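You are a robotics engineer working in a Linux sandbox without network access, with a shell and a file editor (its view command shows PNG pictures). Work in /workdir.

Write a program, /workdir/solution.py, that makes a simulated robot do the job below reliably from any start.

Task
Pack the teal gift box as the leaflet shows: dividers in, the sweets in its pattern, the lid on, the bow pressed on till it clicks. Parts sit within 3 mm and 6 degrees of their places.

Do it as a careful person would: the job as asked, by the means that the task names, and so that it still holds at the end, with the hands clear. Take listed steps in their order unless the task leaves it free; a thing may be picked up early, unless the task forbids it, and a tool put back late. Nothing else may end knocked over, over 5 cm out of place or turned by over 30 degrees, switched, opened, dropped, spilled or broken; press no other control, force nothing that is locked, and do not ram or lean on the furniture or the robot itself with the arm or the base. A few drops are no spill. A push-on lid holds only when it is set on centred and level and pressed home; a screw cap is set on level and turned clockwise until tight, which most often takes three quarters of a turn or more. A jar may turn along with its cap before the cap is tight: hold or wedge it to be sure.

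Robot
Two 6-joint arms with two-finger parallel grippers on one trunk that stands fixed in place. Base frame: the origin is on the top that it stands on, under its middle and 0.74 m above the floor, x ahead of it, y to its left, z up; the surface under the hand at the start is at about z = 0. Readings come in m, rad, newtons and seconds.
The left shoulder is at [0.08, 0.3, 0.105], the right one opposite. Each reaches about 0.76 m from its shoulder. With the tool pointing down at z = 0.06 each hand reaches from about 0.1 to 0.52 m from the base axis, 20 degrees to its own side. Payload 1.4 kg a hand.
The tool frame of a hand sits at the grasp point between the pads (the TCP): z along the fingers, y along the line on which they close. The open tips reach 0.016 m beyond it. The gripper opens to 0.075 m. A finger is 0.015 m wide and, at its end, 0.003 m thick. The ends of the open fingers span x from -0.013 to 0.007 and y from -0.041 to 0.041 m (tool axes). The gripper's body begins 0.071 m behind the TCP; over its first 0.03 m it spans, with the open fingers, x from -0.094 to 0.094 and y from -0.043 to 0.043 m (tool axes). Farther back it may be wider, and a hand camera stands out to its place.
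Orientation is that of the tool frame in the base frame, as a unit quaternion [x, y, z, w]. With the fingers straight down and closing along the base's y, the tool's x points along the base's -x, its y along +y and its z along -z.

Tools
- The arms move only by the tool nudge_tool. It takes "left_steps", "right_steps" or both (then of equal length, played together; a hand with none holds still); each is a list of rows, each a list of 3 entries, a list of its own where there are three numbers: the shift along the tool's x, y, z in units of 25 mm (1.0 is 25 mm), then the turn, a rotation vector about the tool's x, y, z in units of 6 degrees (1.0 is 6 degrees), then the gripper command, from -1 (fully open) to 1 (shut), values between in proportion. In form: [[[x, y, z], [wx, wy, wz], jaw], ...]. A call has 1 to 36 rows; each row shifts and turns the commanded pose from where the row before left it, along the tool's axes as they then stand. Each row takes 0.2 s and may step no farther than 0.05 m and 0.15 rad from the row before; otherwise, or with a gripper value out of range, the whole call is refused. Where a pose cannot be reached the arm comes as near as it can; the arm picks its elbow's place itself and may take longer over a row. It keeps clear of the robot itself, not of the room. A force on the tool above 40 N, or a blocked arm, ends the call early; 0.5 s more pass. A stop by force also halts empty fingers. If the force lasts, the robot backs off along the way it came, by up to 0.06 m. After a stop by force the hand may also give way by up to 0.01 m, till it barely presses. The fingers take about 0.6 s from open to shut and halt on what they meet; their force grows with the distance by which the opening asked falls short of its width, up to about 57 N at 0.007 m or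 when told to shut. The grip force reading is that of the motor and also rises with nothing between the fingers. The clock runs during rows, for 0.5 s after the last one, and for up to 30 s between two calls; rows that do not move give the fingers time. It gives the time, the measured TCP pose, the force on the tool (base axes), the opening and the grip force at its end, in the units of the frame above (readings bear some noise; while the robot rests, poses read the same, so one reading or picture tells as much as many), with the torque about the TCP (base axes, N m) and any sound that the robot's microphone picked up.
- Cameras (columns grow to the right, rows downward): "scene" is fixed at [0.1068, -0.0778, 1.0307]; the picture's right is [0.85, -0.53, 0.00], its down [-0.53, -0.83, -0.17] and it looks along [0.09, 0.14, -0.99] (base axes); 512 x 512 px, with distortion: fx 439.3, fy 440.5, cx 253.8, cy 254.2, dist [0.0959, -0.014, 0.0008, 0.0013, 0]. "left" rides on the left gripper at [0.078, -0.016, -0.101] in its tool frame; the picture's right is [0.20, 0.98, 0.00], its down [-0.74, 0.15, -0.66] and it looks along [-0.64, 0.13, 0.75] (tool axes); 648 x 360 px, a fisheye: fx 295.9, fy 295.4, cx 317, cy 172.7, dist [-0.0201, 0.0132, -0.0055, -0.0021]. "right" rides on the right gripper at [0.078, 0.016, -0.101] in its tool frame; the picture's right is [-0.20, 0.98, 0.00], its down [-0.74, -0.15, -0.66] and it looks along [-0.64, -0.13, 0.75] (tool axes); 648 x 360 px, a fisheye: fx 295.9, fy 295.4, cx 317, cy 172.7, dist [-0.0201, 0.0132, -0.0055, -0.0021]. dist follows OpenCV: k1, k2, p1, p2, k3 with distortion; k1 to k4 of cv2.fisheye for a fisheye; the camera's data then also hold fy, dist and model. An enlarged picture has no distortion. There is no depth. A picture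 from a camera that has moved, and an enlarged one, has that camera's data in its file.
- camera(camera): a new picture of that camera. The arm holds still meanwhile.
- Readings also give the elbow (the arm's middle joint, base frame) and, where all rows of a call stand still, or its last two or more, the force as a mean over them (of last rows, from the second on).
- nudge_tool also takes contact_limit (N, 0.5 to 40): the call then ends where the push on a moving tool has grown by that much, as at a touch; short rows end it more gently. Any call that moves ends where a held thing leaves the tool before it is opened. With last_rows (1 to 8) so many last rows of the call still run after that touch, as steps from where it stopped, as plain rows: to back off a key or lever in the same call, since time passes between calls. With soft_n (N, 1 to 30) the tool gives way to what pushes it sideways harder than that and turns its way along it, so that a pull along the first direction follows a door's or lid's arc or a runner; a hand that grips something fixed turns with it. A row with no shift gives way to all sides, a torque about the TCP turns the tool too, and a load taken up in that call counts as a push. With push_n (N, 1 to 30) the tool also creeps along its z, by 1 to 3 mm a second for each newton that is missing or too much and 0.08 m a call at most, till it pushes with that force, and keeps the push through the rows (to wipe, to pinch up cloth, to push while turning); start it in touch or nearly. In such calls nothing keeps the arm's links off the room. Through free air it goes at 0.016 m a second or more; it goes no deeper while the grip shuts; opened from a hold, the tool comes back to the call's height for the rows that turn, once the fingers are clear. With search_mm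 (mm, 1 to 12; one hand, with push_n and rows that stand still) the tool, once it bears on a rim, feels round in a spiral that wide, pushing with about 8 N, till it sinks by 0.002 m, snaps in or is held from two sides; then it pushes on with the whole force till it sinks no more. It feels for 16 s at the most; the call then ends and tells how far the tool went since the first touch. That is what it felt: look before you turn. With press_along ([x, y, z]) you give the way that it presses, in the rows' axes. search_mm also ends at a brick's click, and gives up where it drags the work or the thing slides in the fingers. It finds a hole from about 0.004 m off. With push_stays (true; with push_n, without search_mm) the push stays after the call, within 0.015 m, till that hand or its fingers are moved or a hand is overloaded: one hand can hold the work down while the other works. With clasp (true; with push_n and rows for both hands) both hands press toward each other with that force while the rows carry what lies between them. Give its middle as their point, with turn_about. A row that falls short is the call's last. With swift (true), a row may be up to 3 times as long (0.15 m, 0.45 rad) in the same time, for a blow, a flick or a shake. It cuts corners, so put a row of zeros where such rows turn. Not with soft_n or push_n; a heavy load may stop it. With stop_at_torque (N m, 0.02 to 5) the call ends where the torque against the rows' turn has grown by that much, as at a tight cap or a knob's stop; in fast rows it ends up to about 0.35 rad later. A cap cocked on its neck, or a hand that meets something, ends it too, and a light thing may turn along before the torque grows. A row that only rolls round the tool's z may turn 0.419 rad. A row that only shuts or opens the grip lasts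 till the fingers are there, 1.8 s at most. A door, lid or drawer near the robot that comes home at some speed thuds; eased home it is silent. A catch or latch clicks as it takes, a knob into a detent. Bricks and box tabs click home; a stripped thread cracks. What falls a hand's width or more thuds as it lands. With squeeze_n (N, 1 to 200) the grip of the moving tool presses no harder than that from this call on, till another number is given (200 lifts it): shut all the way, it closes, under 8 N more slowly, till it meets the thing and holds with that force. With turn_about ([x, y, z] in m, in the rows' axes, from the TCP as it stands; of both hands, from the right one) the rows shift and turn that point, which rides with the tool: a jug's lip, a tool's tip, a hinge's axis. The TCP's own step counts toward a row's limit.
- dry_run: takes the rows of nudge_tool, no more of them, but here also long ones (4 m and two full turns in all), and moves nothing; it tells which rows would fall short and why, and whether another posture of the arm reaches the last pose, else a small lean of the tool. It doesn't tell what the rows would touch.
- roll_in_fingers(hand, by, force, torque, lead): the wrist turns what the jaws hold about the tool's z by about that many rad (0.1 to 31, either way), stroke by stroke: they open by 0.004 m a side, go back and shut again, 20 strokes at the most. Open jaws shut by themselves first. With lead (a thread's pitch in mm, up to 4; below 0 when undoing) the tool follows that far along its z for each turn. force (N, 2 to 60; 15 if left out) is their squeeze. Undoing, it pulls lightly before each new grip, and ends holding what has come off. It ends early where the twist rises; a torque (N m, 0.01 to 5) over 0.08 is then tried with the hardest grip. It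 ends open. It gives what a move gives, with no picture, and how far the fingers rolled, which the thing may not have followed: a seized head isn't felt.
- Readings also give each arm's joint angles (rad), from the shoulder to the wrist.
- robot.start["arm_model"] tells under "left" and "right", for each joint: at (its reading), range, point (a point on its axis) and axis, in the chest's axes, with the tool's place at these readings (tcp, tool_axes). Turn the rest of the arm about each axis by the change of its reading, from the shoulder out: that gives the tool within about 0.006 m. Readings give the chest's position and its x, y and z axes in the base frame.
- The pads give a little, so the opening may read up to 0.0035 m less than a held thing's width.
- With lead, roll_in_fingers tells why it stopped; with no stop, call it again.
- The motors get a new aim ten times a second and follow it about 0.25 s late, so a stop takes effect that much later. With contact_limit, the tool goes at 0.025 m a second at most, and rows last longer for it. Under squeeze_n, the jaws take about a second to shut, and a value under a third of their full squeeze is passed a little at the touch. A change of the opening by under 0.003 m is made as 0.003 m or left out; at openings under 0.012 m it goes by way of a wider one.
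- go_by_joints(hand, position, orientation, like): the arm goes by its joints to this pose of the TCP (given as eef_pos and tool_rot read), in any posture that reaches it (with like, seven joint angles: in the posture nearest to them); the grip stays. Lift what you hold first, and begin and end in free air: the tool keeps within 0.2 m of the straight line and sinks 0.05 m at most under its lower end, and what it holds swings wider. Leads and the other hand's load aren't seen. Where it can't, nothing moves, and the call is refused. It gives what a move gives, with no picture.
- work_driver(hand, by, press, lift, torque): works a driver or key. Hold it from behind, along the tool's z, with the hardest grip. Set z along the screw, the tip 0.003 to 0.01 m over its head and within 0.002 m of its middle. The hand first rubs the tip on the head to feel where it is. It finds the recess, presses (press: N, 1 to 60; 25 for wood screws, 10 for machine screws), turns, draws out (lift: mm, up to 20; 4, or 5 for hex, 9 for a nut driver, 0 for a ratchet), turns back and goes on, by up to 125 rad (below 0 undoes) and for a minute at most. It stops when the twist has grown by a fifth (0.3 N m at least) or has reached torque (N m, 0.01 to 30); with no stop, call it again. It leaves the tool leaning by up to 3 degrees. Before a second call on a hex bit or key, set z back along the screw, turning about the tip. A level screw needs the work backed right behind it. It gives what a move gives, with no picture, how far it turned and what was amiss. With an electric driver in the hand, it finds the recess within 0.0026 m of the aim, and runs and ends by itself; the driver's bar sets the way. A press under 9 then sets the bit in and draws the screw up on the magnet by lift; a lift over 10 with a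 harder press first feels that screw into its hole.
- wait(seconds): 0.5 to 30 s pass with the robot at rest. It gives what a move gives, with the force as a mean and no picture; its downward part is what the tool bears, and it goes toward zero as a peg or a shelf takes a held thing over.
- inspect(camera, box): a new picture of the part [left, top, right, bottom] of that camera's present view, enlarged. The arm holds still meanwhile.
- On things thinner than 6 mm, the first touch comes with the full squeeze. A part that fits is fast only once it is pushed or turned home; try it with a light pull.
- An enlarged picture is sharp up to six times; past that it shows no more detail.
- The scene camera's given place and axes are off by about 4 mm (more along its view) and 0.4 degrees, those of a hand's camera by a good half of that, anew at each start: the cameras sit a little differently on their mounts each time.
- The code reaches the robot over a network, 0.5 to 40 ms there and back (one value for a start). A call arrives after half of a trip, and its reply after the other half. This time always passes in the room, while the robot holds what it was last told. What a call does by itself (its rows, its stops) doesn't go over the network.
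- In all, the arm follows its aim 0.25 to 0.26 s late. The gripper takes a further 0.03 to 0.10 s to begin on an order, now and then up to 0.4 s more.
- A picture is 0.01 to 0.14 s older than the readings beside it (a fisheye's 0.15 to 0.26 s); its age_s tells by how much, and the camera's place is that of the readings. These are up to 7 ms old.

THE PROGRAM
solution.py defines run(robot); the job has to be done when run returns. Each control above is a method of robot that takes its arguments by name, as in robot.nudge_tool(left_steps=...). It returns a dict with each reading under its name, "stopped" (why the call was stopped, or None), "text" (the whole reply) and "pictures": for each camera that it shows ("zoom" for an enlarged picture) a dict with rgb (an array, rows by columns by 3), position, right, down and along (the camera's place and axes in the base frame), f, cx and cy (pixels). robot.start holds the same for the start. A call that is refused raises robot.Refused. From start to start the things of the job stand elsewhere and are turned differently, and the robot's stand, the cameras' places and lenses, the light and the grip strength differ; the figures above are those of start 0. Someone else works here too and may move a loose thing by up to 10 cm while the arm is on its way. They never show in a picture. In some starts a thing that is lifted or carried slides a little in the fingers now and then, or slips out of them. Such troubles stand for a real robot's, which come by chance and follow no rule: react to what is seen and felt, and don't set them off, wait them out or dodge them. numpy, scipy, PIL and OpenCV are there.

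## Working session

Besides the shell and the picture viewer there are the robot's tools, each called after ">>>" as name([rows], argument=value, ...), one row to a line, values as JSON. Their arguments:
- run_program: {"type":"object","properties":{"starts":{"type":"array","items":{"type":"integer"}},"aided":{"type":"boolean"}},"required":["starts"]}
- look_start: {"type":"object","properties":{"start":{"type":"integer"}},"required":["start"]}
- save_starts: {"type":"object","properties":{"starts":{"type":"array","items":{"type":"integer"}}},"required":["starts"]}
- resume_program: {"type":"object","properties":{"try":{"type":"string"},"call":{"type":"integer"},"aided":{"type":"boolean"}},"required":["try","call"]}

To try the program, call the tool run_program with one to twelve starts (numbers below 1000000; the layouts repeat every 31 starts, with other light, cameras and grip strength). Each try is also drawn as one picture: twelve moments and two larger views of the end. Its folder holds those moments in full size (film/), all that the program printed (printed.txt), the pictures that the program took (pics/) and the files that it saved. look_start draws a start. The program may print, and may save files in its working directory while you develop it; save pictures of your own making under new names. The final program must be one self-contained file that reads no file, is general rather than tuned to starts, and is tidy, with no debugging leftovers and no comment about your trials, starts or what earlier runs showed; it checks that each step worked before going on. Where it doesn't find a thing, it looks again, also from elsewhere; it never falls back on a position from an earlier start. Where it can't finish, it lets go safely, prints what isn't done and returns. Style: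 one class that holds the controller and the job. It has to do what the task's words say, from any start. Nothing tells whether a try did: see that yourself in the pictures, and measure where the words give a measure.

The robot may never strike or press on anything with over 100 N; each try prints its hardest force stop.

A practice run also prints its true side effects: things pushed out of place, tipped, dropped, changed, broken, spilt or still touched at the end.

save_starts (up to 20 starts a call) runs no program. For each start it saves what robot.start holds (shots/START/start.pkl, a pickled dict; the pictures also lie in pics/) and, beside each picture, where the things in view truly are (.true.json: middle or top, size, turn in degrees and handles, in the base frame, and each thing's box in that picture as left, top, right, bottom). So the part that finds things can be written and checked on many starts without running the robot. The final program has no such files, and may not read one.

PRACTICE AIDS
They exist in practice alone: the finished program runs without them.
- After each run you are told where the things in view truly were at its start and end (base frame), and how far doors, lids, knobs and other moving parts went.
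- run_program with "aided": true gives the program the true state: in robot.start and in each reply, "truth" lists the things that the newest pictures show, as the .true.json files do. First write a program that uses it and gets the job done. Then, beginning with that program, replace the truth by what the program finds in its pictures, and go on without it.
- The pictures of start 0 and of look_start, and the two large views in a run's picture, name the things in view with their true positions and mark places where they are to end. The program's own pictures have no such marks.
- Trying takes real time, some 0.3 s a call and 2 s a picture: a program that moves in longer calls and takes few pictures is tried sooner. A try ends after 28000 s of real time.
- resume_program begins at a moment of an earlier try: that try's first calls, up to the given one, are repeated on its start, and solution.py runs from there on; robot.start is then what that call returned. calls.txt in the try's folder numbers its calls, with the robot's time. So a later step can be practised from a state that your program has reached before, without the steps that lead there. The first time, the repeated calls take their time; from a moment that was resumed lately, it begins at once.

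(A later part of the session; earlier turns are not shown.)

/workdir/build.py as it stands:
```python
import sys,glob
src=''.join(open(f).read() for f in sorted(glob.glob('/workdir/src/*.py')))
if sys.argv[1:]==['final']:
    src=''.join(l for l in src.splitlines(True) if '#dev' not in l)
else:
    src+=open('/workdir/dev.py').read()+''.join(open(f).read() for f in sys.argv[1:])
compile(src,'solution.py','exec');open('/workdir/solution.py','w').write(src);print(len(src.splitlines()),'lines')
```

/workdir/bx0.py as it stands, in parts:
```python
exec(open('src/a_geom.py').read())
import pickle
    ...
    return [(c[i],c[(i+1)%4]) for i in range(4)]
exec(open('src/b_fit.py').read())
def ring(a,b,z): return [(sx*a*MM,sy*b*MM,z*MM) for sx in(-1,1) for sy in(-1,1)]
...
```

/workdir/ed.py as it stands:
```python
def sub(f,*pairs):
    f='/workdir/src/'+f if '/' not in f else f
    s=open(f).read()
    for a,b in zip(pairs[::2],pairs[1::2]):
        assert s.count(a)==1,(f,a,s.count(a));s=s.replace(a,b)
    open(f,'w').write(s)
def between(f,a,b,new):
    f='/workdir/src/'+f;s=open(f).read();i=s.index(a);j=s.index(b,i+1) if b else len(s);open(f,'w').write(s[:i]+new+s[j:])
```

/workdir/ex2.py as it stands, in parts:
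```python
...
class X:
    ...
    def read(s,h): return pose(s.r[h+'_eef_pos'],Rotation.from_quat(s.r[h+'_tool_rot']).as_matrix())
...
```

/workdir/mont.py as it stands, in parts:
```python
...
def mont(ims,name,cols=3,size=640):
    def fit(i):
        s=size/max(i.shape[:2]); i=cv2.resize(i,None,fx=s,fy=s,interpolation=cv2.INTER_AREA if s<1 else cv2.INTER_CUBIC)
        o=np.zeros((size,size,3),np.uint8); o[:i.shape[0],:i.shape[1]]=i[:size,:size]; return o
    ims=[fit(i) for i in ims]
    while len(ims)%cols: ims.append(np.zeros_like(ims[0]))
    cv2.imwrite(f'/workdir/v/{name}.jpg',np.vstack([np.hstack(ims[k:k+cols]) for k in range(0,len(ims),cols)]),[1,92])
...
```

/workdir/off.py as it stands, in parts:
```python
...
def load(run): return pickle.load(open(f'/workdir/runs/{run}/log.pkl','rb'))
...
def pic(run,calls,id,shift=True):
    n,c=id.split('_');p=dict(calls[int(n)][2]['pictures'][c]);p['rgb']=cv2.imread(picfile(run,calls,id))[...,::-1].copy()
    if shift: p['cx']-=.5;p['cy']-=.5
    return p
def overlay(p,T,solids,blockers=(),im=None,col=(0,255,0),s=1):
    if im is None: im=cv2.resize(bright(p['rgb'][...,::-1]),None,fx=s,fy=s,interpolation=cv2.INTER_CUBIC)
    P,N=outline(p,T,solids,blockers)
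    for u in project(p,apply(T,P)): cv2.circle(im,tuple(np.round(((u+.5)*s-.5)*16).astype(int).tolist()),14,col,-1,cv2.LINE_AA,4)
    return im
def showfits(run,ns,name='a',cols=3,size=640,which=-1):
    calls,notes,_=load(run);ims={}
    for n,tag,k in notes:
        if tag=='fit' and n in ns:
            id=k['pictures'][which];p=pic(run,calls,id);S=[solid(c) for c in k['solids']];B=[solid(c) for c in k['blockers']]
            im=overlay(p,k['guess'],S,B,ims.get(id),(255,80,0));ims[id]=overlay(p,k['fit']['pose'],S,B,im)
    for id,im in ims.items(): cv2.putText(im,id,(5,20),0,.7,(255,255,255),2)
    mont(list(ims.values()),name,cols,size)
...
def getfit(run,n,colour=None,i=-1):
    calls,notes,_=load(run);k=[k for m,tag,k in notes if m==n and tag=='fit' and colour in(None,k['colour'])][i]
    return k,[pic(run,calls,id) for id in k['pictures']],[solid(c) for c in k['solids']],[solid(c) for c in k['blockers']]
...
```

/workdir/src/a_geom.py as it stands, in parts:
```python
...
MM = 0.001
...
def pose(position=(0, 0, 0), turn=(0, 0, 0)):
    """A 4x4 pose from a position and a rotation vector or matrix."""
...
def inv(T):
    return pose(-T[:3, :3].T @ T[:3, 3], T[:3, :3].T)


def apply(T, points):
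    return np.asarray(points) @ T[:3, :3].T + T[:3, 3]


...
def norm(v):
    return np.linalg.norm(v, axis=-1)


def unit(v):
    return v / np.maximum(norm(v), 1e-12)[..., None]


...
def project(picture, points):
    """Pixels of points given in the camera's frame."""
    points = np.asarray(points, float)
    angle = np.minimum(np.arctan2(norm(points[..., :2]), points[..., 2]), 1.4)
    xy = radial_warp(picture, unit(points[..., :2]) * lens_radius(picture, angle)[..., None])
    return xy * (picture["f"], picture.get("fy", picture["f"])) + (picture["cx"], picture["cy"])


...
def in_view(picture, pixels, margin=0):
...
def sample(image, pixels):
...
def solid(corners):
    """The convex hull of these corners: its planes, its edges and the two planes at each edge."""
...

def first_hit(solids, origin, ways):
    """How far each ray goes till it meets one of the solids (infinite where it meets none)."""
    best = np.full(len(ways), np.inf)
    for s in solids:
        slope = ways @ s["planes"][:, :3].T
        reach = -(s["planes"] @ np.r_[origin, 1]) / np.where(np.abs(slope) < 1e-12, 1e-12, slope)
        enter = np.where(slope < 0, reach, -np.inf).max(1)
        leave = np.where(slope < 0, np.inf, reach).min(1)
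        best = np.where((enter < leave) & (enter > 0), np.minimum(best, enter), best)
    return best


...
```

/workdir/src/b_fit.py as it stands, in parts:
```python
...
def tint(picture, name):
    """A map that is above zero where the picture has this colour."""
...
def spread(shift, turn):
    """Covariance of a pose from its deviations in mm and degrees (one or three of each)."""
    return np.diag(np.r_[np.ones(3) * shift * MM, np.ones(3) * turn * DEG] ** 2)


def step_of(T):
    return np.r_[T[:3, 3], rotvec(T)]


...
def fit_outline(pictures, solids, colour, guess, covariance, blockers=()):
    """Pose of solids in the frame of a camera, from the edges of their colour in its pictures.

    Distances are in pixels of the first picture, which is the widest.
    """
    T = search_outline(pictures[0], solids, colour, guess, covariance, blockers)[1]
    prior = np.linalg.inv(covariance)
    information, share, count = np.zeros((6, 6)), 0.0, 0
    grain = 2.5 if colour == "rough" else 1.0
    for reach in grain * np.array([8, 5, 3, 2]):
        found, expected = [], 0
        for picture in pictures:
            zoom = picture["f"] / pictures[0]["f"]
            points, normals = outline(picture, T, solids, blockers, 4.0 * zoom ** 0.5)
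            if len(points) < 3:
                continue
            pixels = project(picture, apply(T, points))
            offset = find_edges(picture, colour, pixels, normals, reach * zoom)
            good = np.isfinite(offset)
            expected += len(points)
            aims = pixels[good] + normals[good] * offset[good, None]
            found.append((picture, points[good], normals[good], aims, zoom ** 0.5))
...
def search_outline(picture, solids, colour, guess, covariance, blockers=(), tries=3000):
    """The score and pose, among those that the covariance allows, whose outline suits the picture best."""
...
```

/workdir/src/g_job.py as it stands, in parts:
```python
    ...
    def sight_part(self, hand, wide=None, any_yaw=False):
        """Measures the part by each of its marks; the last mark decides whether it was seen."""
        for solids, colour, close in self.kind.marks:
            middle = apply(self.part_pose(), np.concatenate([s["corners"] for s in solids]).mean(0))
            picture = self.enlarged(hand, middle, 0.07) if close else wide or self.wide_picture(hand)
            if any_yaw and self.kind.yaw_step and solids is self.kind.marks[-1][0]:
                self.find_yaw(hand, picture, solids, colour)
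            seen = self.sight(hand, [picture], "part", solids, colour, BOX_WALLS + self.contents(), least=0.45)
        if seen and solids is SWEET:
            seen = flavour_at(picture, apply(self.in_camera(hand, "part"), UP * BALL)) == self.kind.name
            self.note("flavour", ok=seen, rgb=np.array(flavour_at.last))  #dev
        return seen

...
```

```bash
cd /workdir; cat dev.py off.py lg.sh sm.sh mont.py; ls runs; ls runs/020_start38 | head; cat t14.py
```

```text
import pickle,time,traceback
np.set_printoptions(precision=1,suppress=True,linewidth=200)
NOTES=[];LOG=[]
class Rec:
    def __init__(s,robot):
        s._r=robot;s.start=robot.start;s.Refused=robot.Refused;s.calls=[];s.truth={};s._keep('start',{},robot.start)
    def _keep(s,name,k,r):
        t=r.get('text','')
        if 'sound' in t or 'hear' in t: LOG.append('%d SOUND %s'%(len(s.calls),[l for l in t.split('\n') if 'sound' in l or 'hear' in l]))
        d={a:b for a,b in r.items() if a!='pictures'}
        for c,p in r.get('pictures',{}).items(): p['id']='%03d_%s'%(len(s.calls),c)
        d['pictures']={c:{a:b for a,b in p.items() if a!='rgb'} for c,p in r.get('pictures',{}).items()}
        s.calls.append((name,k,d));s.last=r
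    def __getattr__(s,name):
        f=getattr(s._r,name)
        def g(**k):
            r=f(**k);s._keep(name,k,r);return r
        return g
def _note(self,tag,**k):
    n=len(self.robot.calls)-1;line=''
    if 'pictures' in k: k['pictures']=[p['id'] for p in k['pictures']]
    if tag=='fit':
        f=k['fit'];d=step_of(inv(k['guess'])@f['pose'])
        line='%s %s share %.2f n %d d %s %s sd %s'%(k['colour'],k['pictures'][0],f['share'],f['count'],d[:3]*1e3,d[3:]/DEG,np.sqrt(np.diag(k['prior']))[:3]*1e3)
        k['solids']=[s['corners'].astype(np.float32) for s in k['solids']];k['blockers']=[s['corners'].astype(np.float32) for s in k['blockers']]
    else: line=' '.join('%s=%s'%(a,('%s %s'%(b[:3,3]*1e3,rotvec(b)/DEG) if getattr(b,'shape',0)==(4,4) else round(float(b),3) if isinstance(b,(float,np.floating)) else b)) for a,b in k.items())
    k['box']=self.estimate('box') if 'box' in self.anchors else None
    if tag=='check' and 'truth' in self.robot.last:
        tr=self.robot.last['truth'];b=[t for t in tr if 'box' in t['name']]
        if b:
            B=flat(*b[0]['centre'][:2],b[0]['yaw']*DEG)
            if abs(wrap(yaw_of(B)-yaw_of(k['box'])))>2: B=B@flat(0,0,np.pi)
            e=apply(inv(k['box']),self.estimate('part')[:3,3]);L=[apply(inv(B),t['centre']) for t in tr if self.kind.name in t['name']]
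            if L: line+=' est %s true %s'%(e*1e3,min(L,key=lambda x:norm(x-e))*1e3)
    NOTES.append((n,tag,k));LOG.append('%d t%.0f %s %s'%(n,self.reading['t'],tag,line))
GiftBoxPacker.note=_note
def run(robot):
    rec=Rec(robot);t=time.time();p=None
    try:
        p=GiftBoxPacker(rec);(experiment if 'experiment' in globals() else GiftBoxPacker.pack)(p)
    except Exception: print(traceback.format_exc()[-120:]);LOG.append(traceback.format_exc())
    if type(robot).__name__!='Fake':
        pickle.dump((rec.calls,NOTES,p and p.state),open('log.pkl','wb'));open('log.txt','w').write('\n'.join(LOG)+'\n')
    print('real %.0f s cpu %.0f'%(time.time()-t,time.process_time()))
    return p
import pickle,cv2,sys,json,glob,numpy as np
from mont import *
exec(open('/workdir/solution.py').read())
class Fake:
    replay=1
    class Refused(Exception): pass
    def __init__(s,start): s.start=start
def packer(i): return GiftBoxPacker(Rec(Fake(pickle.load(open(f'/workdir/shots/{i}/start.pkl','rb')))))
def load(run): return pickle.load(open(f'/workdir/runs/{run}/log.pkl','rb'))
def picfile(run,calls,id):
    ids=['%03d_%s'%(i,c) for i,x in enumerate(calls) for c in sorted(x[2]['pictures'])]
    fs=sorted(glob.glob(f'/workdir/runs/{run}/pics/*.png'),key=lambda f:(int(f.split('/')[-1].split('_')[0]),f))
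    assert len(fs)==len(ids),(len(fs),len(ids))
    return fs[ids.index(id)]
def pic(run,calls,id,shift=True):
    n,c=id.split('_');p=dict(calls[int(n)][2]['pictures'][c]);p['rgb']=cv2.imread(picfile(run,calls,id))[...,::-1].copy()
    if shift: p['cx']-=.5;p['cy']-=.5
    return p
def overlay(p,T,solids,blockers=(),im=None,col=(0,255,0),s=1):
    if im is None: im=cv2.resize(bright(p['rgb'][...,::-1]),None,fx=s,fy=s,interpolation=cv2.INTER_CUBIC)
    P,N=outline(p,T,solids,blockers)
    for u in project(p,apply(T,P)): cv2.circle(im,tuple(np.round(((u+.5)*s-.5)*16).astype(int).tolist()),14,col,-1,cv2.LINE_AA,4)
    return im
def showfits(run,ns,name='a',cols=3,size=640,which=-1):
    calls,notes,_=load(run);ims={}
    for n,tag,k in notes:
        if tag=='fit' and n in ns:
            id=k['pictures'][which];p=pic(run,calls,id);S=[solid(c) for c in k['solids']];B=[solid(c) for c in k['blockers']]
            im=overlay(p,k['guess'],S,B,ims.get(id),(255,80,0));ims[id]=overlay(p,k['fit']['pose'],S,B,im)
    for id,im in ims.items(): cv2.putText(im,id,(5,20),0,.7,(255,255,255),2)
    mont(list(ims.values()),name,cols,size)
def showpics(run,ns,name='a',cols=3,size=640):
    ims=[];calls=load(run)[0]
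    for n in ns:
        for c in calls[n][2]['pictures']:
            im=bright(cv2.imread(picfile(run,calls,'%03d_%s'%(n,c))));cv2.putText(im,str(n),(5,20),0,.7,(255,255,255),2);ims.append(im)
    mont(ims,name,cols,size)
def jpic(run,id):
    p=json.load(open(f'/workdir/runs/{run}/pics/{id}.json'));p['rgb']=cv2.imread(f'/workdir/runs/{run}/pics/{id}.png')[...,::-1].copy();p['cx']-=.5;p['cy']-=.5;return p
def getfit(run,n,colour=None,i=-1):
    calls,notes,_=load(run);k=[k for m,tag,k in notes if m==n and tag=='fit' and colour in(None,k['colour'])][i]
    return k,[pic(run,calls,id) for id in k['pictures']],[solid(c) for c in k['solids']],[solid(c) for c in k['blockers']]
def zoomfit(run,n,colour=None,s=3,i=-1,T=None,S=None):
    k,P,S0,B=getfit(run,n,colour,i);p=P[-1];T=k['fit']['pose'] if T is None else T;S=S or S0
    im=overlay(p,T,S,B,s=s);u=project(p,apply(T,outline(p,T,S,B)[0]))
    if not len(u): return im
    c=(u.min(0)+u.max(0))/2;h=max(np.ptp(u,axis=0).max()/2+15,40)
    return cv2.getRectSubPix(im,(int(2*h*s),)*2,tuple((c*s).tolist()))
#!/bin/bash
# lg.sh run from to : compact log
awk -v a=${2:-0} -v b=${3:-99999} '$1>=a && $1<=b' runs/$1/log.txt | sed -E 's/ sd \[.*//; s/[0-9]+_(zoom|left|right) //; s/ +/ /g; s/\[ /[/g; s/ \]/]/g' | grep -vE "${4:-NOTHING}" | cut -c1-${W:-200}
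#!/bin/bash
# one line per plan
W=170 ./lg.sh $1 ${2:-0} ${3:-99999} ' search| fit | settle| flavour ok=True' | sed -E 's/ part=.*//; s/ t[0-9]+ / /; s/kind=//; s/hand=//; s/ grasp=.*source=(\[[^]]*\]).*/ \1/; s/ F=\[.*//; s/held held=/H/; s/down miss=/D/; s/grip opening=/G/; s/ F=([0-9.]+) held=.*/,\1/; s/check miss=/C/; s/ opening=/ o/; s/failed fetched=/FAIL /; s/cost=//' | awk '/ plan /{$2="";printf "\n%s",$0;next}{$1="";printf "|%s",$0}' | sed 's/| /|/g; s/  / /g' | cut -c1-${WW:-230}; echo
import sys,cv2,pickle,numpy as np,glob
def mont(ims,name,cols=3,size=640):
    def fit(i):
        s=size/max(i.shape[:2]); i=cv2.resize(i,None,fx=s,fy=s,interpolation=cv2.INTER_AREA if s<1 else cv2.INTER_CUBIC)
        o=np.zeros((size,size,3),np.uint8); o[:i.shape[0],:i.shape[1]]=i[:size,:size]; return o
    ims=[fit(i) for i in ims]
    while len(ims)%cols: ims.append(np.zeros_like(ims[0]))
    cv2.imwrite(f'/workdir/v/{name}.jpg',np.vstack([np.hstack(ims[k:k+cols]) for k in range(0,len(ims),cols)]),[1,92])
def bright(i,g=0.7): return (255*(i/255.)**g).astype(np.uint8)
003_start2
004_start2
005_start2
006_start2
006_start33
007_start2
008_start2
009_start2
010_start31
010_start35
010_start38
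010_start41
010_start46
010_start53
010_start55
010_start61
011_start31
011_start46
012_start35
012_start38
012_start46
012_start53
013_start31
013_start38
014_start31
014_start38
015_start31
015_start38
016_start31
016_start38
017_start38
017_start46
018_start38
019_start38
020_start31
020_start35
020_start38
020_start41
020_start46
020_start53
020_start55
020_start61
calls.txt
film
film.png
log.pkl
log.txt
pics
printed.txt
solution.py
exec(open('off.py').read());exec(open('lay.py').read())
import time
for i in map(int,sys.argv[1:]) if sys.argv[1:] else range(31):
    p=packer(i);T=things(i);b=T[0];p.assume('box',flat(*b['centre'][:2],b['yaw']*DEG),spread(1,1));S=sweets(i);line='';t0=time.time()
    for kind in STEPS[:5]:
        p.kind=kind
        if kind.shape is SWEET: k=['chocolate','coconut','pink'].index(kind.name);src=[flat(*xy,0,.004) for xy in S[4*k:4*k+4]]
        else: src=[flat(*t['centre'][:2],t['yaw']*DEG,.008) for t in T if kind.name+' div' in t['name']]
        places=list(kind.places)
        while places:
            w=p.choose(src,places)
            if w is None: line+=' XXXX%s>%s'%([(s[:2,3]*1e3).astype(int).tolist() for s in src],[(apply(p.estimate('box'),s[:3,3])[:2]*1e3).astype(int).tolist() for s in places]);break
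            lean=np.degrees(np.arccos(-w.grasp[2,2]));x=(w.grasp@(0,0,FINGER_TIP,1))[0]*1e3
            line+=' %s%.1f%s'%(w.hand[0],w.cost,('/%d'%round(lean) if lean>1 else '')+('@%d'%round(x) if x>1 else ''))
            places.pop(w.index);src=[s for s in src if norm(s[:2,3]-w.source[:2,3])>.005]
        line+=' |'
    print(i,line,'%.0fs'%(time.time()-t0),flush=True)
```

```bash
cd /workdir; for s in 38 46 55; do echo == $s; ./sm.sh 020_start$s | head -8; done; W=150 ./lg.sh 020_start38 30 110 'teal|dark'
```

```text
== 38

36 long left 0.406 [215.3 367.5 8.]|D[-0.2 0.3 -0.1]|G1.9,55.8|H[35.3 -0. 22.5] [-0.2 178.3 0.7] o1.9|D[0.5 -0.6 -13.3]|C[1.8 1.3 13.3] tilt=1.843 est [1.8 -22.2 18.3] true [-10.1 -22.9 25.]|FAIL ('left', 0)
114 long left 0.384 [182.1 364. 8.]|D[-0.1 -0.1 -0.6]|G1.9,55.6|H[36.3 0. 23.2] [-0.1 178.6 0.8] o1.9|D[0.3 -0. -13.8]|C[0. 1. 14.2] tilt=1.519 est [0. 24.5 19.2] true [-15.8 24.1 25.]|FAIL ('left', 1)|FAIL None|FAIL None|FAIL Non

== 46

36 long left 0.37 [151.3 420.3 8.]|D[0.2 0.6 -0.4]|G2.0,53.8|H[33.6 0. 22.4] [0. 177.9 0.8] o2.0|D[-0.9 0.6 -15.6]|C[0. 0.2 15.4] tilt=1.211 est [0. -23.3 20.4] true [14.8 -22.5 25.]|FAIL ('left', 0)
111 long left 0.385 [187.2 428.7 8.]|D[0.3 0.6 -0.7]|G2.0,54.2|FAIL ('left', 0)
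193 long left 0.384 [186. 429.7 8.]|D[0.6 0.1 -0.1]|G2.0,53.9|surprise value=114.576|surprise value=117.384|FAIL ('left', 0)
290 long left 0.365 [193.3 428. 8.]|D[-0.3 0.4 0.1]|G2.1,54.6|H[-34.2 0.3 18.4] [-0. 179.2 2.1] o2.1|D[-0.5 0.2 -6.5]|C[-0.8 -0.7 6.9] tilt=0.371 est [-0.8 -24.2 11.9] true [-0.5 -24.2 14.]|FAIL ('left', 0)|FAIL None|FAIL None|FAI

== 55

35 long left 0.332 [156.6 471. 8.]|D[-0.5 -1.4 0.5]|G2.0,51.1|H[37.4 0. 21.7] [-0.3 178.5 0.7] o2.0|D[-1.1 0. -15.2]|C[-0.2 -0. 15.] tilt=1.492 est [-0.2 -23.5 20.] true [15.6 -22.7 25.]|FAIL ('left', 0)
107 long left 0.169 [121.5 466.5 8.]|D[-0.3 -0.9 -0.6]|G2.0,50.9|H[-34. -0. 22.5] [-0. 179.4 0.9] o2.0|D[0.4 0.5 -0.6]|C[0.3 0.4 0.4] tilt=0.217 est [0.3 23.9 5.4] true [0.6 23.2 14.]|FAIL None|FAIL None|FAIL None|FAIL None|FAIL N

36 t92 search name=long looks=1 found=[[180.0, 365.0], [215.0, 368.0]]
36 t92 plan kind=long hand=left cost=0.406 grasp=[35. 0. 22.8] [0. 180. 0.] source=[215.3 367.5 8.] [0. 0. 93.5] index=0
38 t100 fit gold share 0.85 n 159 d [-4.7 1.2 -0.8] [0.1 0.2 0.2]
40 t103 fit gold share 0.88 n 187 d [-2. 0.5 -0.3] [-0. -0.1 -0.1]
40 t103 settle miss=[-0.9 -1.2 2.3 0.4 -0.1 -0.1] error=2.599
42 t106 fit gold share 0.88 n 183 d [0.1 0.1 -0.2] [-0. -0.1 -0.1]
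42 t106 settle miss=[0.3 0.2 -1.2 0.1 0.2 0.] error=1.001
43 t108 down miss=[-0.2 0.3 -0.1] part=[214.8 362.4 8.] [0. -0. 93.6] F=[-0.7, 1.0, -0.4]
44 t110 grip opening=1.9 F=55.8 held=[-0.1 0. 0.1] [0. -0.1 0.]
49 t126 fit gold share 0.90 n 123 d [-0.2 0. 0.5] [-0.4 -0.6 0.]
52 t129 fit gold share 0.90 n 123 d [-0.1 -0. 0.] [-0.1 -0.6 -0.1]
52 t129 settle miss=[-1.1 1.4 1.4 0.4 0.2 0.] error=2.766
55 t132 fit gold share 0.90 n 122 d [-0. -0. -0.] [-0. -0.5 -0.1]
55 t132 settle miss=[-0.2 -0.9 -1.5 0.2 -0.3 0.2] error=1.922
58 t136 fit gold share 0.89 n 122 d [-0.2 0. -0.] [-0. -0.5 -0.1]
58 t136 settle miss=[-0.4 1.4 0.4 0.5 0.1 0.] error=2.336
61 t139 fit gold share 0.88 n 121 d [-0.1 0. -0.] [-0. -0.3 -0.1]
61 t139 settle miss=[-0. -0.5 -0.8 0. -0.2 -0.1] error=1.144
61 t139 held held=[35.3 -0. 22.5] [-0.2 178.3 0.7] opening=1.9
62 t142 down miss=[0.5 -0.6 -13.3] F=[-1.1, 1.2, 9.2]
67 t148 fit gold share 0.90 n 188 d [-2.6 -0.6 0.2] [-0.8 -1.6 0.6]
67 t148 check miss=[1.8 1.3 13.3] tilt=1.843 est [1.8 -22.2 18.3] true [-10.1 -22.9 25.]
67 t148 failed fetched=('left', 0)
67 t148 search name=long looks=0 found=[]
76 t162 search name=long looks=1 found=[[182.0, 364.0]]
84 t166 search name=long looks=2 found=[[182.0, 364.0]]
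99 t204 search name=long looks=3 found=[[182.0, 364.0]]
```

View /workdir/start0/pics/000_scene.png

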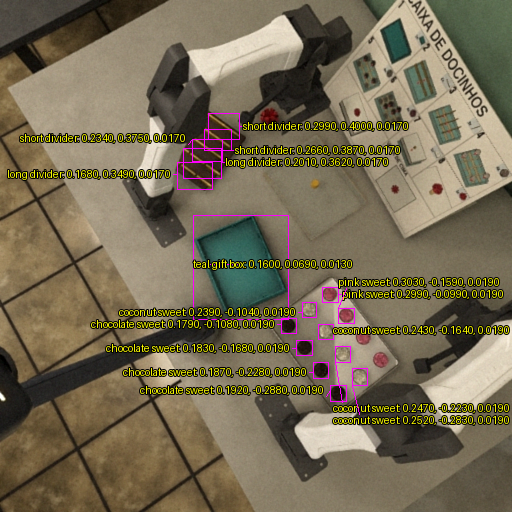

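```bash
cd /workdir; cat > t27.py <<'E'
exec(open('off.py').read())
showfits('020_start38',[38,42,49,61,67],'a',3,620)
E
python t27.py
```

```text
(no output)
```

View /workdir/v/a.jpg

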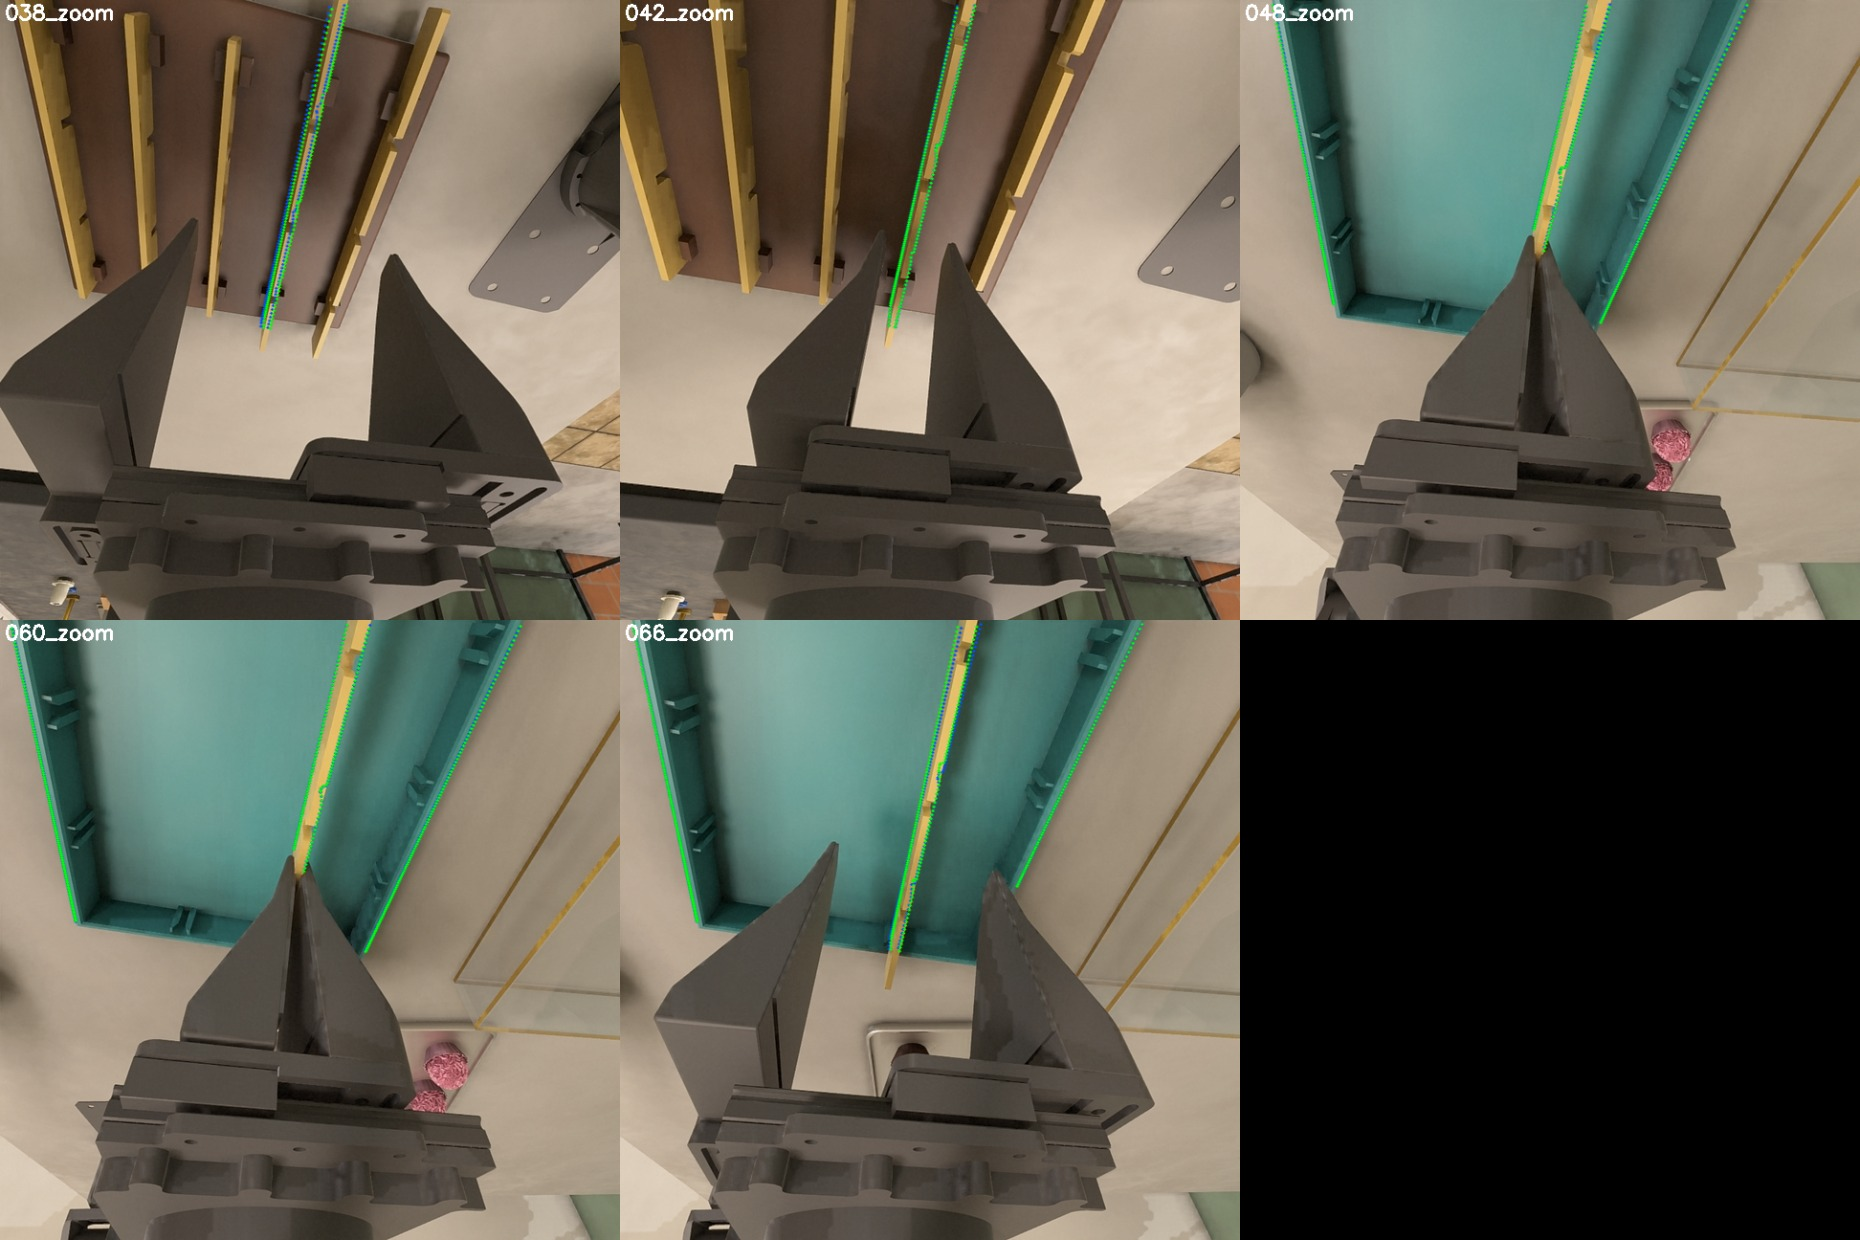

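```bash
cd /workdir
cat > p1.py <<'E'
from ed import *
sub('b_fit.py','''    T = search_outline(pictures[0], solids, colour, guess, covariance, blockers)[1]
''','''    T = search_outline(pictures[0], solids, colour, guess, covariance, blockers)[1]
    slender = np.ptp(corners_of(solids)[:, 1]) < 5 * MM
''','''    for reach in grain * np.array([8, 5, 3, 2]):
        found, expected = [], 0
''','''    for reach in grain * np.array([8, 5, 3, 2]):
        if slender and reach == 3:
            T = search_lengthwise(pictures[0], solids, colour, T, (inv(T) @ guess)[0, 3], covariance[0, 0] ** 0.5, blockers)
        found, expected = [], 0
''')
open('src/b_fit.py','a').write('''

def search_lengthwise(picture, solids, colour, T, expected, deviation, blockers):
    """The pose T of a thin plate, slid along its x to where it covers most of its colour.

    Seen along its length, such a plate shows too little of its ends for the edges to tell that.
    """
    reach = min(3 * deviation + MM, 0.03)
    half, thickness, height = corners_of(solids).max(0)
    grid = np.meshgrid(np.arange(-half - reach, half + reach, 0.7 * MM) + expected,
                       np.array([-0.6, 0.6]) * thickness, np.linspace(0.1, 0.95, 6) * height)
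    points = apply(T, np.stack(grid, -1).reshape(-1, 3))
    points = points[in_view(picture, project(picture, points), 2)]
    points = points[first_hit(blockers, np.zeros(3), unit(points)) > norm(points)]
    worth = np.clip(sample(tint(picture, colour), project(picture, points)) / 0.08, -1, 1)
    shifts = np.linspace(-reach, reach, 2 * int(reach / (0.7 * MM)) + 1)
    scores = [worth[np.isfinite(first_hit(solids, inv(T)[:3, 3] - (expected + shift, 0, 0), unit(points) @ T[:3, :3]))].sum()
              for shift in shifts]
    search_lengthwise.last = (shifts, np.array(scores))  #dev
    return T @ pose((expected + shifts[np.argmax(scores - 3 * (shifts / deviation) ** 2)], 0, 0))
''')
sub('a_geom.py','''def first_hit(''','''def corners_of(solids):
    return np.concatenate([s["corners"] for s in solids])


def first_hit(''')
sub('g_job.py','np.concatenate([s["corners"] for s in solids]).mean(0)','corners_of(solids).mean(0)')
E
python p1.py; python build.py; cat > t28.py <<'E'
exec(open('off.py').read())
import time
ims=[]
for run in sys.argv[1].split(','):
    run='020_start'+run;calls,notes,_=load(run);c=0
    for n,tag,k in notes:
        if tag=='fit' and k['colour']=='gold' and int(sys.argv[2])<=n<=int(sys.argv[3]):
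            P=[pic(run,calls,id) for id in k['pictures']];S=[solid(c) for c in k['solids']];B=[solid(c) for c in k['blockers']]
            t=time.time();f=fit_outline(P,S,'gold',k['guess'],2*k['prior']+spread((8,0,0),0),B);sh,sc=search_lengthwise.last
            sc=sc-sc.max();i=sc.argmax()
            print(run[-2:],n,'old %.2f %.1f new %.2f %.1f'%(k['fit']['share'],step_of(inv(k['guess'])@k['fit']['pose'])[0]*1e3,f['share'],step_of(inv(k['guess'])@f['pose'])[0]*1e3),'best %.1f'%(sh[i]*1e3),'sdx %.1f'%(np.sqrt(np.linalg.inv(f['information']+np.linalg.inv(2*k['prior']+spread((8,0,0),0)))[0,0])*1e3),sc[::4].astype(int),'%.1fs'%(time.time()-t))
            ims.append(overlay(P[0],f['pose'],S,B))
mont(ims[:12],'a',4,480)
E
python t28.py 38 36 67; python t28.py 46,55 30 70
```

```text
1563 lines
38 38 old 0.85 -4.7 new 0.79 -29.6 best -30.0 sdx 0.9 [   0  -10  -17  -23  -27  -32  -38  -48  -51  -54  -56  -56  -53  -49  -55  -72 -104 -138 -173 -210 -244 -275] 0.3s
38 40 old 0.88 -2.0 new 0.85 -6.8 best -8.6 sdx 1.2 [-206 -178 -145 -112  -76  -38  -12   -1    0   -7  -14  -18  -32  -36  -14  -27  -37  -37  -36  -36  -35  -35] 0.2s
38 42 old 0.88 0.1 new 0.83 -6.1 best -7.8 sdx 1.1 [-147 -113  -77  -50  -24   -7    0   -2  -13  -26  -37  -52  -62  -52  -49  -63  -66  -65  -65] 0.2s
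38 49 old 0.90 -0.2 new 0.98 12.3 best 12.1 sdx 0.4 [-29 -28 -27 -22 -22 -20 -20 -20 -20 -20 -22 -29 -29  -7 -12 -29 -29 -29 -28] 0.2s
38 52 old 0.90 -0.1 new 1.00 12.5 best 12.6 sdx 0.5 [-30 -30 -30 -25 -21 -22 -22 -22 -22 -22 -22 -28 -30 -20  -2 -28 -30 -30 -30] 0.2s
38 55 old 0.90 -0.0 new 1.00 12.7 best 13.4 sdx 0.5 [-30 -30 -30 -25 -23 -21 -21 -21 -22 -22 -22 -30 -34 -20   0 -26 -29 -29 -29] 0.2s
38 58 old 0.89 -0.2 new 1.00 12.7 best 12.7 sdx 0.5 [-30 -30 -29 -25 -23 -23 -21 -21 -21 -21 -21 -28 -31 -19  -1 -28 -31 -32 -30] 0.2s
38 61 old 0.88 -0.1 new 1.00 12.9 best 13.4 sdx 0.5 [-29 -29 -28 -24 -22 -22 -20 -20 -20 -20 -20 -26 -31 -21   0 -26 -31 -29 -27] 0.2s
38 67 old 0.90 -2.6 new 0.97 11.7 best 12.2 sdx 0.4 [-260 -222 -190 -154 -119  -84  -52  -19  -17  -16  -15  -14  -21  -22   -2  -16  -24  -22  -22  -21  -20] 0.2s
46 38 old 0.90 -4.3 new 0.89 -28.5 best -28.6 sdx 1.1 [  -9   -8  -35  -65  -91 -121 -149 -178 -208 -214 -215 -215 -215 -215 -215 -243 -279 -314 -345 -377 -409 -440] 0.3s
46 40 old 0.81 -2.9 new 0.82 -16.4 best -17.9 sdx 0.9 [ -31  -21   -9    0    0   -2   -7  -14  -32  -55  -87 -116 -127 -140 -146 -133 -138 -149 -150 -149 -148 -149] 0.2s
46 42 old 0.84 -0.1 new 0.83 -14.9 best -17.0 sdx 1.0 [ -11   -4   -2    0   -4  -13  -26  -41  -64  -95 -126 -151 -160 -168 -167 -154 -168 -171 -171] 0.2s
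46 49 old 0.90 0.2 new 0.98 15.7 best 15.7 sdx 0.5 [-31 -30 -27 -22 -22 -22 -22 -22 -22 -22 -26 -31 -31 -31 -12  -9 -30 -29 -27] 0.2s
46 52 old 0.90 0.1 new 0.98 15.8 best 15.6 sdx 0.5 [-29 -29 -25 -22 -20 -20 -20 -20 -20 -20 -26 -30 -29 -29 -12  -5 -28 -29 -25] 0.2s
46 55 old 0.91 0.2 new 0.98 15.8 best 16.4 sdx 0.5 [-29 -29 -25 -22 -22 -20 -20 -20 -20 -20 -24 -29 -29 -29 -13  -4 -28 -29 -29] 0.2s
46 58 old 0.89 -0.1 new 0.99 15.7 best 15.7 sdx 0.5 [-29 -29 -26 -22 -22 -22 -20 -20 -20 -20 -24 -29 -29 -29 -13  -5 -29 -29 -28] 0.2s
46 64 old 0.78 -1.3 new 0.83 14.7 best 14.9 sdx 0.4 [-261 -228 -190 -154 -118  -83  -48  -23  -18  -17  -18  -25  -24  -25  -22   -2  -17  -24  -24  -25  -25] 0.2s
55 37 old 0.90 -0.3 new 0.95 12.6 best 12.9 sdx 0.2 [-147 -129 -117 -115 -104  -93  -80  -68  -59  -55  -54  -55  -54  -53  -44    0  -38  -85 -126 -172 -215 -258] 0.3s
55 39 old 0.86 -0.2 new 0.86 1.2 best 0.7 sdx 1.6 [-264 -239 -195 -148 -106  -71  -42  -21  -11   -7   -3    0   -9  -18  -21   -4  -13  -20  -21  -20  -19  -18] 0.2s
55 46 old 0.89 -0.2 new 0.99 13.4 best 13.5 sdx 0.4 [-31 -30 -29 -26 -24 -24 -22 -22 -22 -22 -22 -27 -31 -17  -6 -31 -31 -31 -30] 0.2s
55 49 old 0.89 -0.2 new 0.99 13.7 best 13.7 sdx 0.5 [-30 -29 -28 -26 -23 -23 -23 -23 -22 -22 -22 -29 -34 -18  -5 -30 -32 -31 -30] 0.1s
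55 52 old 0.90 -0.2 new 0.99 14.0 best 14.0 sdx 0.5 [-30 -30 -30 -30 -21 -22 -22 -22 -22 -22 -22 -26 -30 -29  -5 -20 -30 -30 -30] 0.2s
55 55 old 0.89 -0.2 new 0.99 14.2 best 14.0 sdx 0.5 [-29 -29 -29 -29 -20 -20 -21 -21 -21 -21 -21 -25 -31 -29  -7 -16 -29 -29 -29] 0.2s
55 58 old 0.89 -0.2 new 0.99 14.5 best 14.7 sdx 0.5 [-30 -30 -30 -30 -23 -21 -21 -22 -22 -22 -22 -24 -32 -32 -11 -13 -30 -30 -30] 0.2s
55 64 old 0.88 -0.7 new 0.96 14.1 best 14.8 sdx 0.5 [-248 -208 -180 -150 -120  -87  -59  -31  -21  -18  -18  -19  -25  -26  -18    0  -19  -27  -26  -26] 0.2s
```

```bash
cd /workdir; cat > t29.py <<'E'
exec(open('off.py').read())
ims=[]
for run,n in (('020_start38',38),('020_start46',38),('020_start55',37)):
    k,P,S,B=getfit(run,n,'gold');p=P[0];g=tint(p,'gold')
    a=p['rgb'][...,::-1].copy();m=np.clip(128+g*800,0,255).astype(np.uint8)
    ims+= [a[:400,100:500],cv2.cvtColor(m,cv2.COLOR_GRAY2BGR)[:400,100:500]]
    T=k['fit']['pose'];pts=np.c_[np.arange(-60,115,10),np.zeros(18),np.full(18,18)]*1e-3
    print(sample(p['rgb'],project(p,apply(T,pts))).tolist())
mont(ims[::2]+ims[1::2],'a',3,560)
E
python t29.py
```

```text
[[155, 114, 50], [155, 113, 49], [159, 117, 54], [162, 119, 55], [165, 122, 55], [164, 122, 55], [162, 120, 55], [51, 30, 7], [177, 134, 71], [188, 144, 79], [195, 152, 87], [196, 153, 88], [63, 38, 10], [198, 154, 85], [202, 157, 87], [199, 154, 84], [200, 155, 83], [180, 159, 135]]
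[[131, 96, 41], [138, 103, 46], [134, 97, 43], [140, 104, 46], [146, 106, 45], [140, 102, 43], [136, 101, 45], [137, 100, 50], [146, 112, 62], [151, 117, 66], [154, 120, 69], [154, 117, 69], [167, 131, 80], [169, 130, 76], [168, 128, 75], [172, 131, 78], [172, 133, 75], [178, 136, 79]]
[[155, 120, 51], [165, 127, 54], [166, 129, 54], [171, 132, 58], [171, 133, 57], [172, 133, 59], [169, 131, 60], [162, 129, 68], [166, 131, 67], [172, 136, 71], [173, 139, 72], [174, 137, 72], [52, 30, 1], [181, 144, 74], [181, 144, 73], [182, 144, 73], [184, 147, 73], [155, 141, 114]]
```

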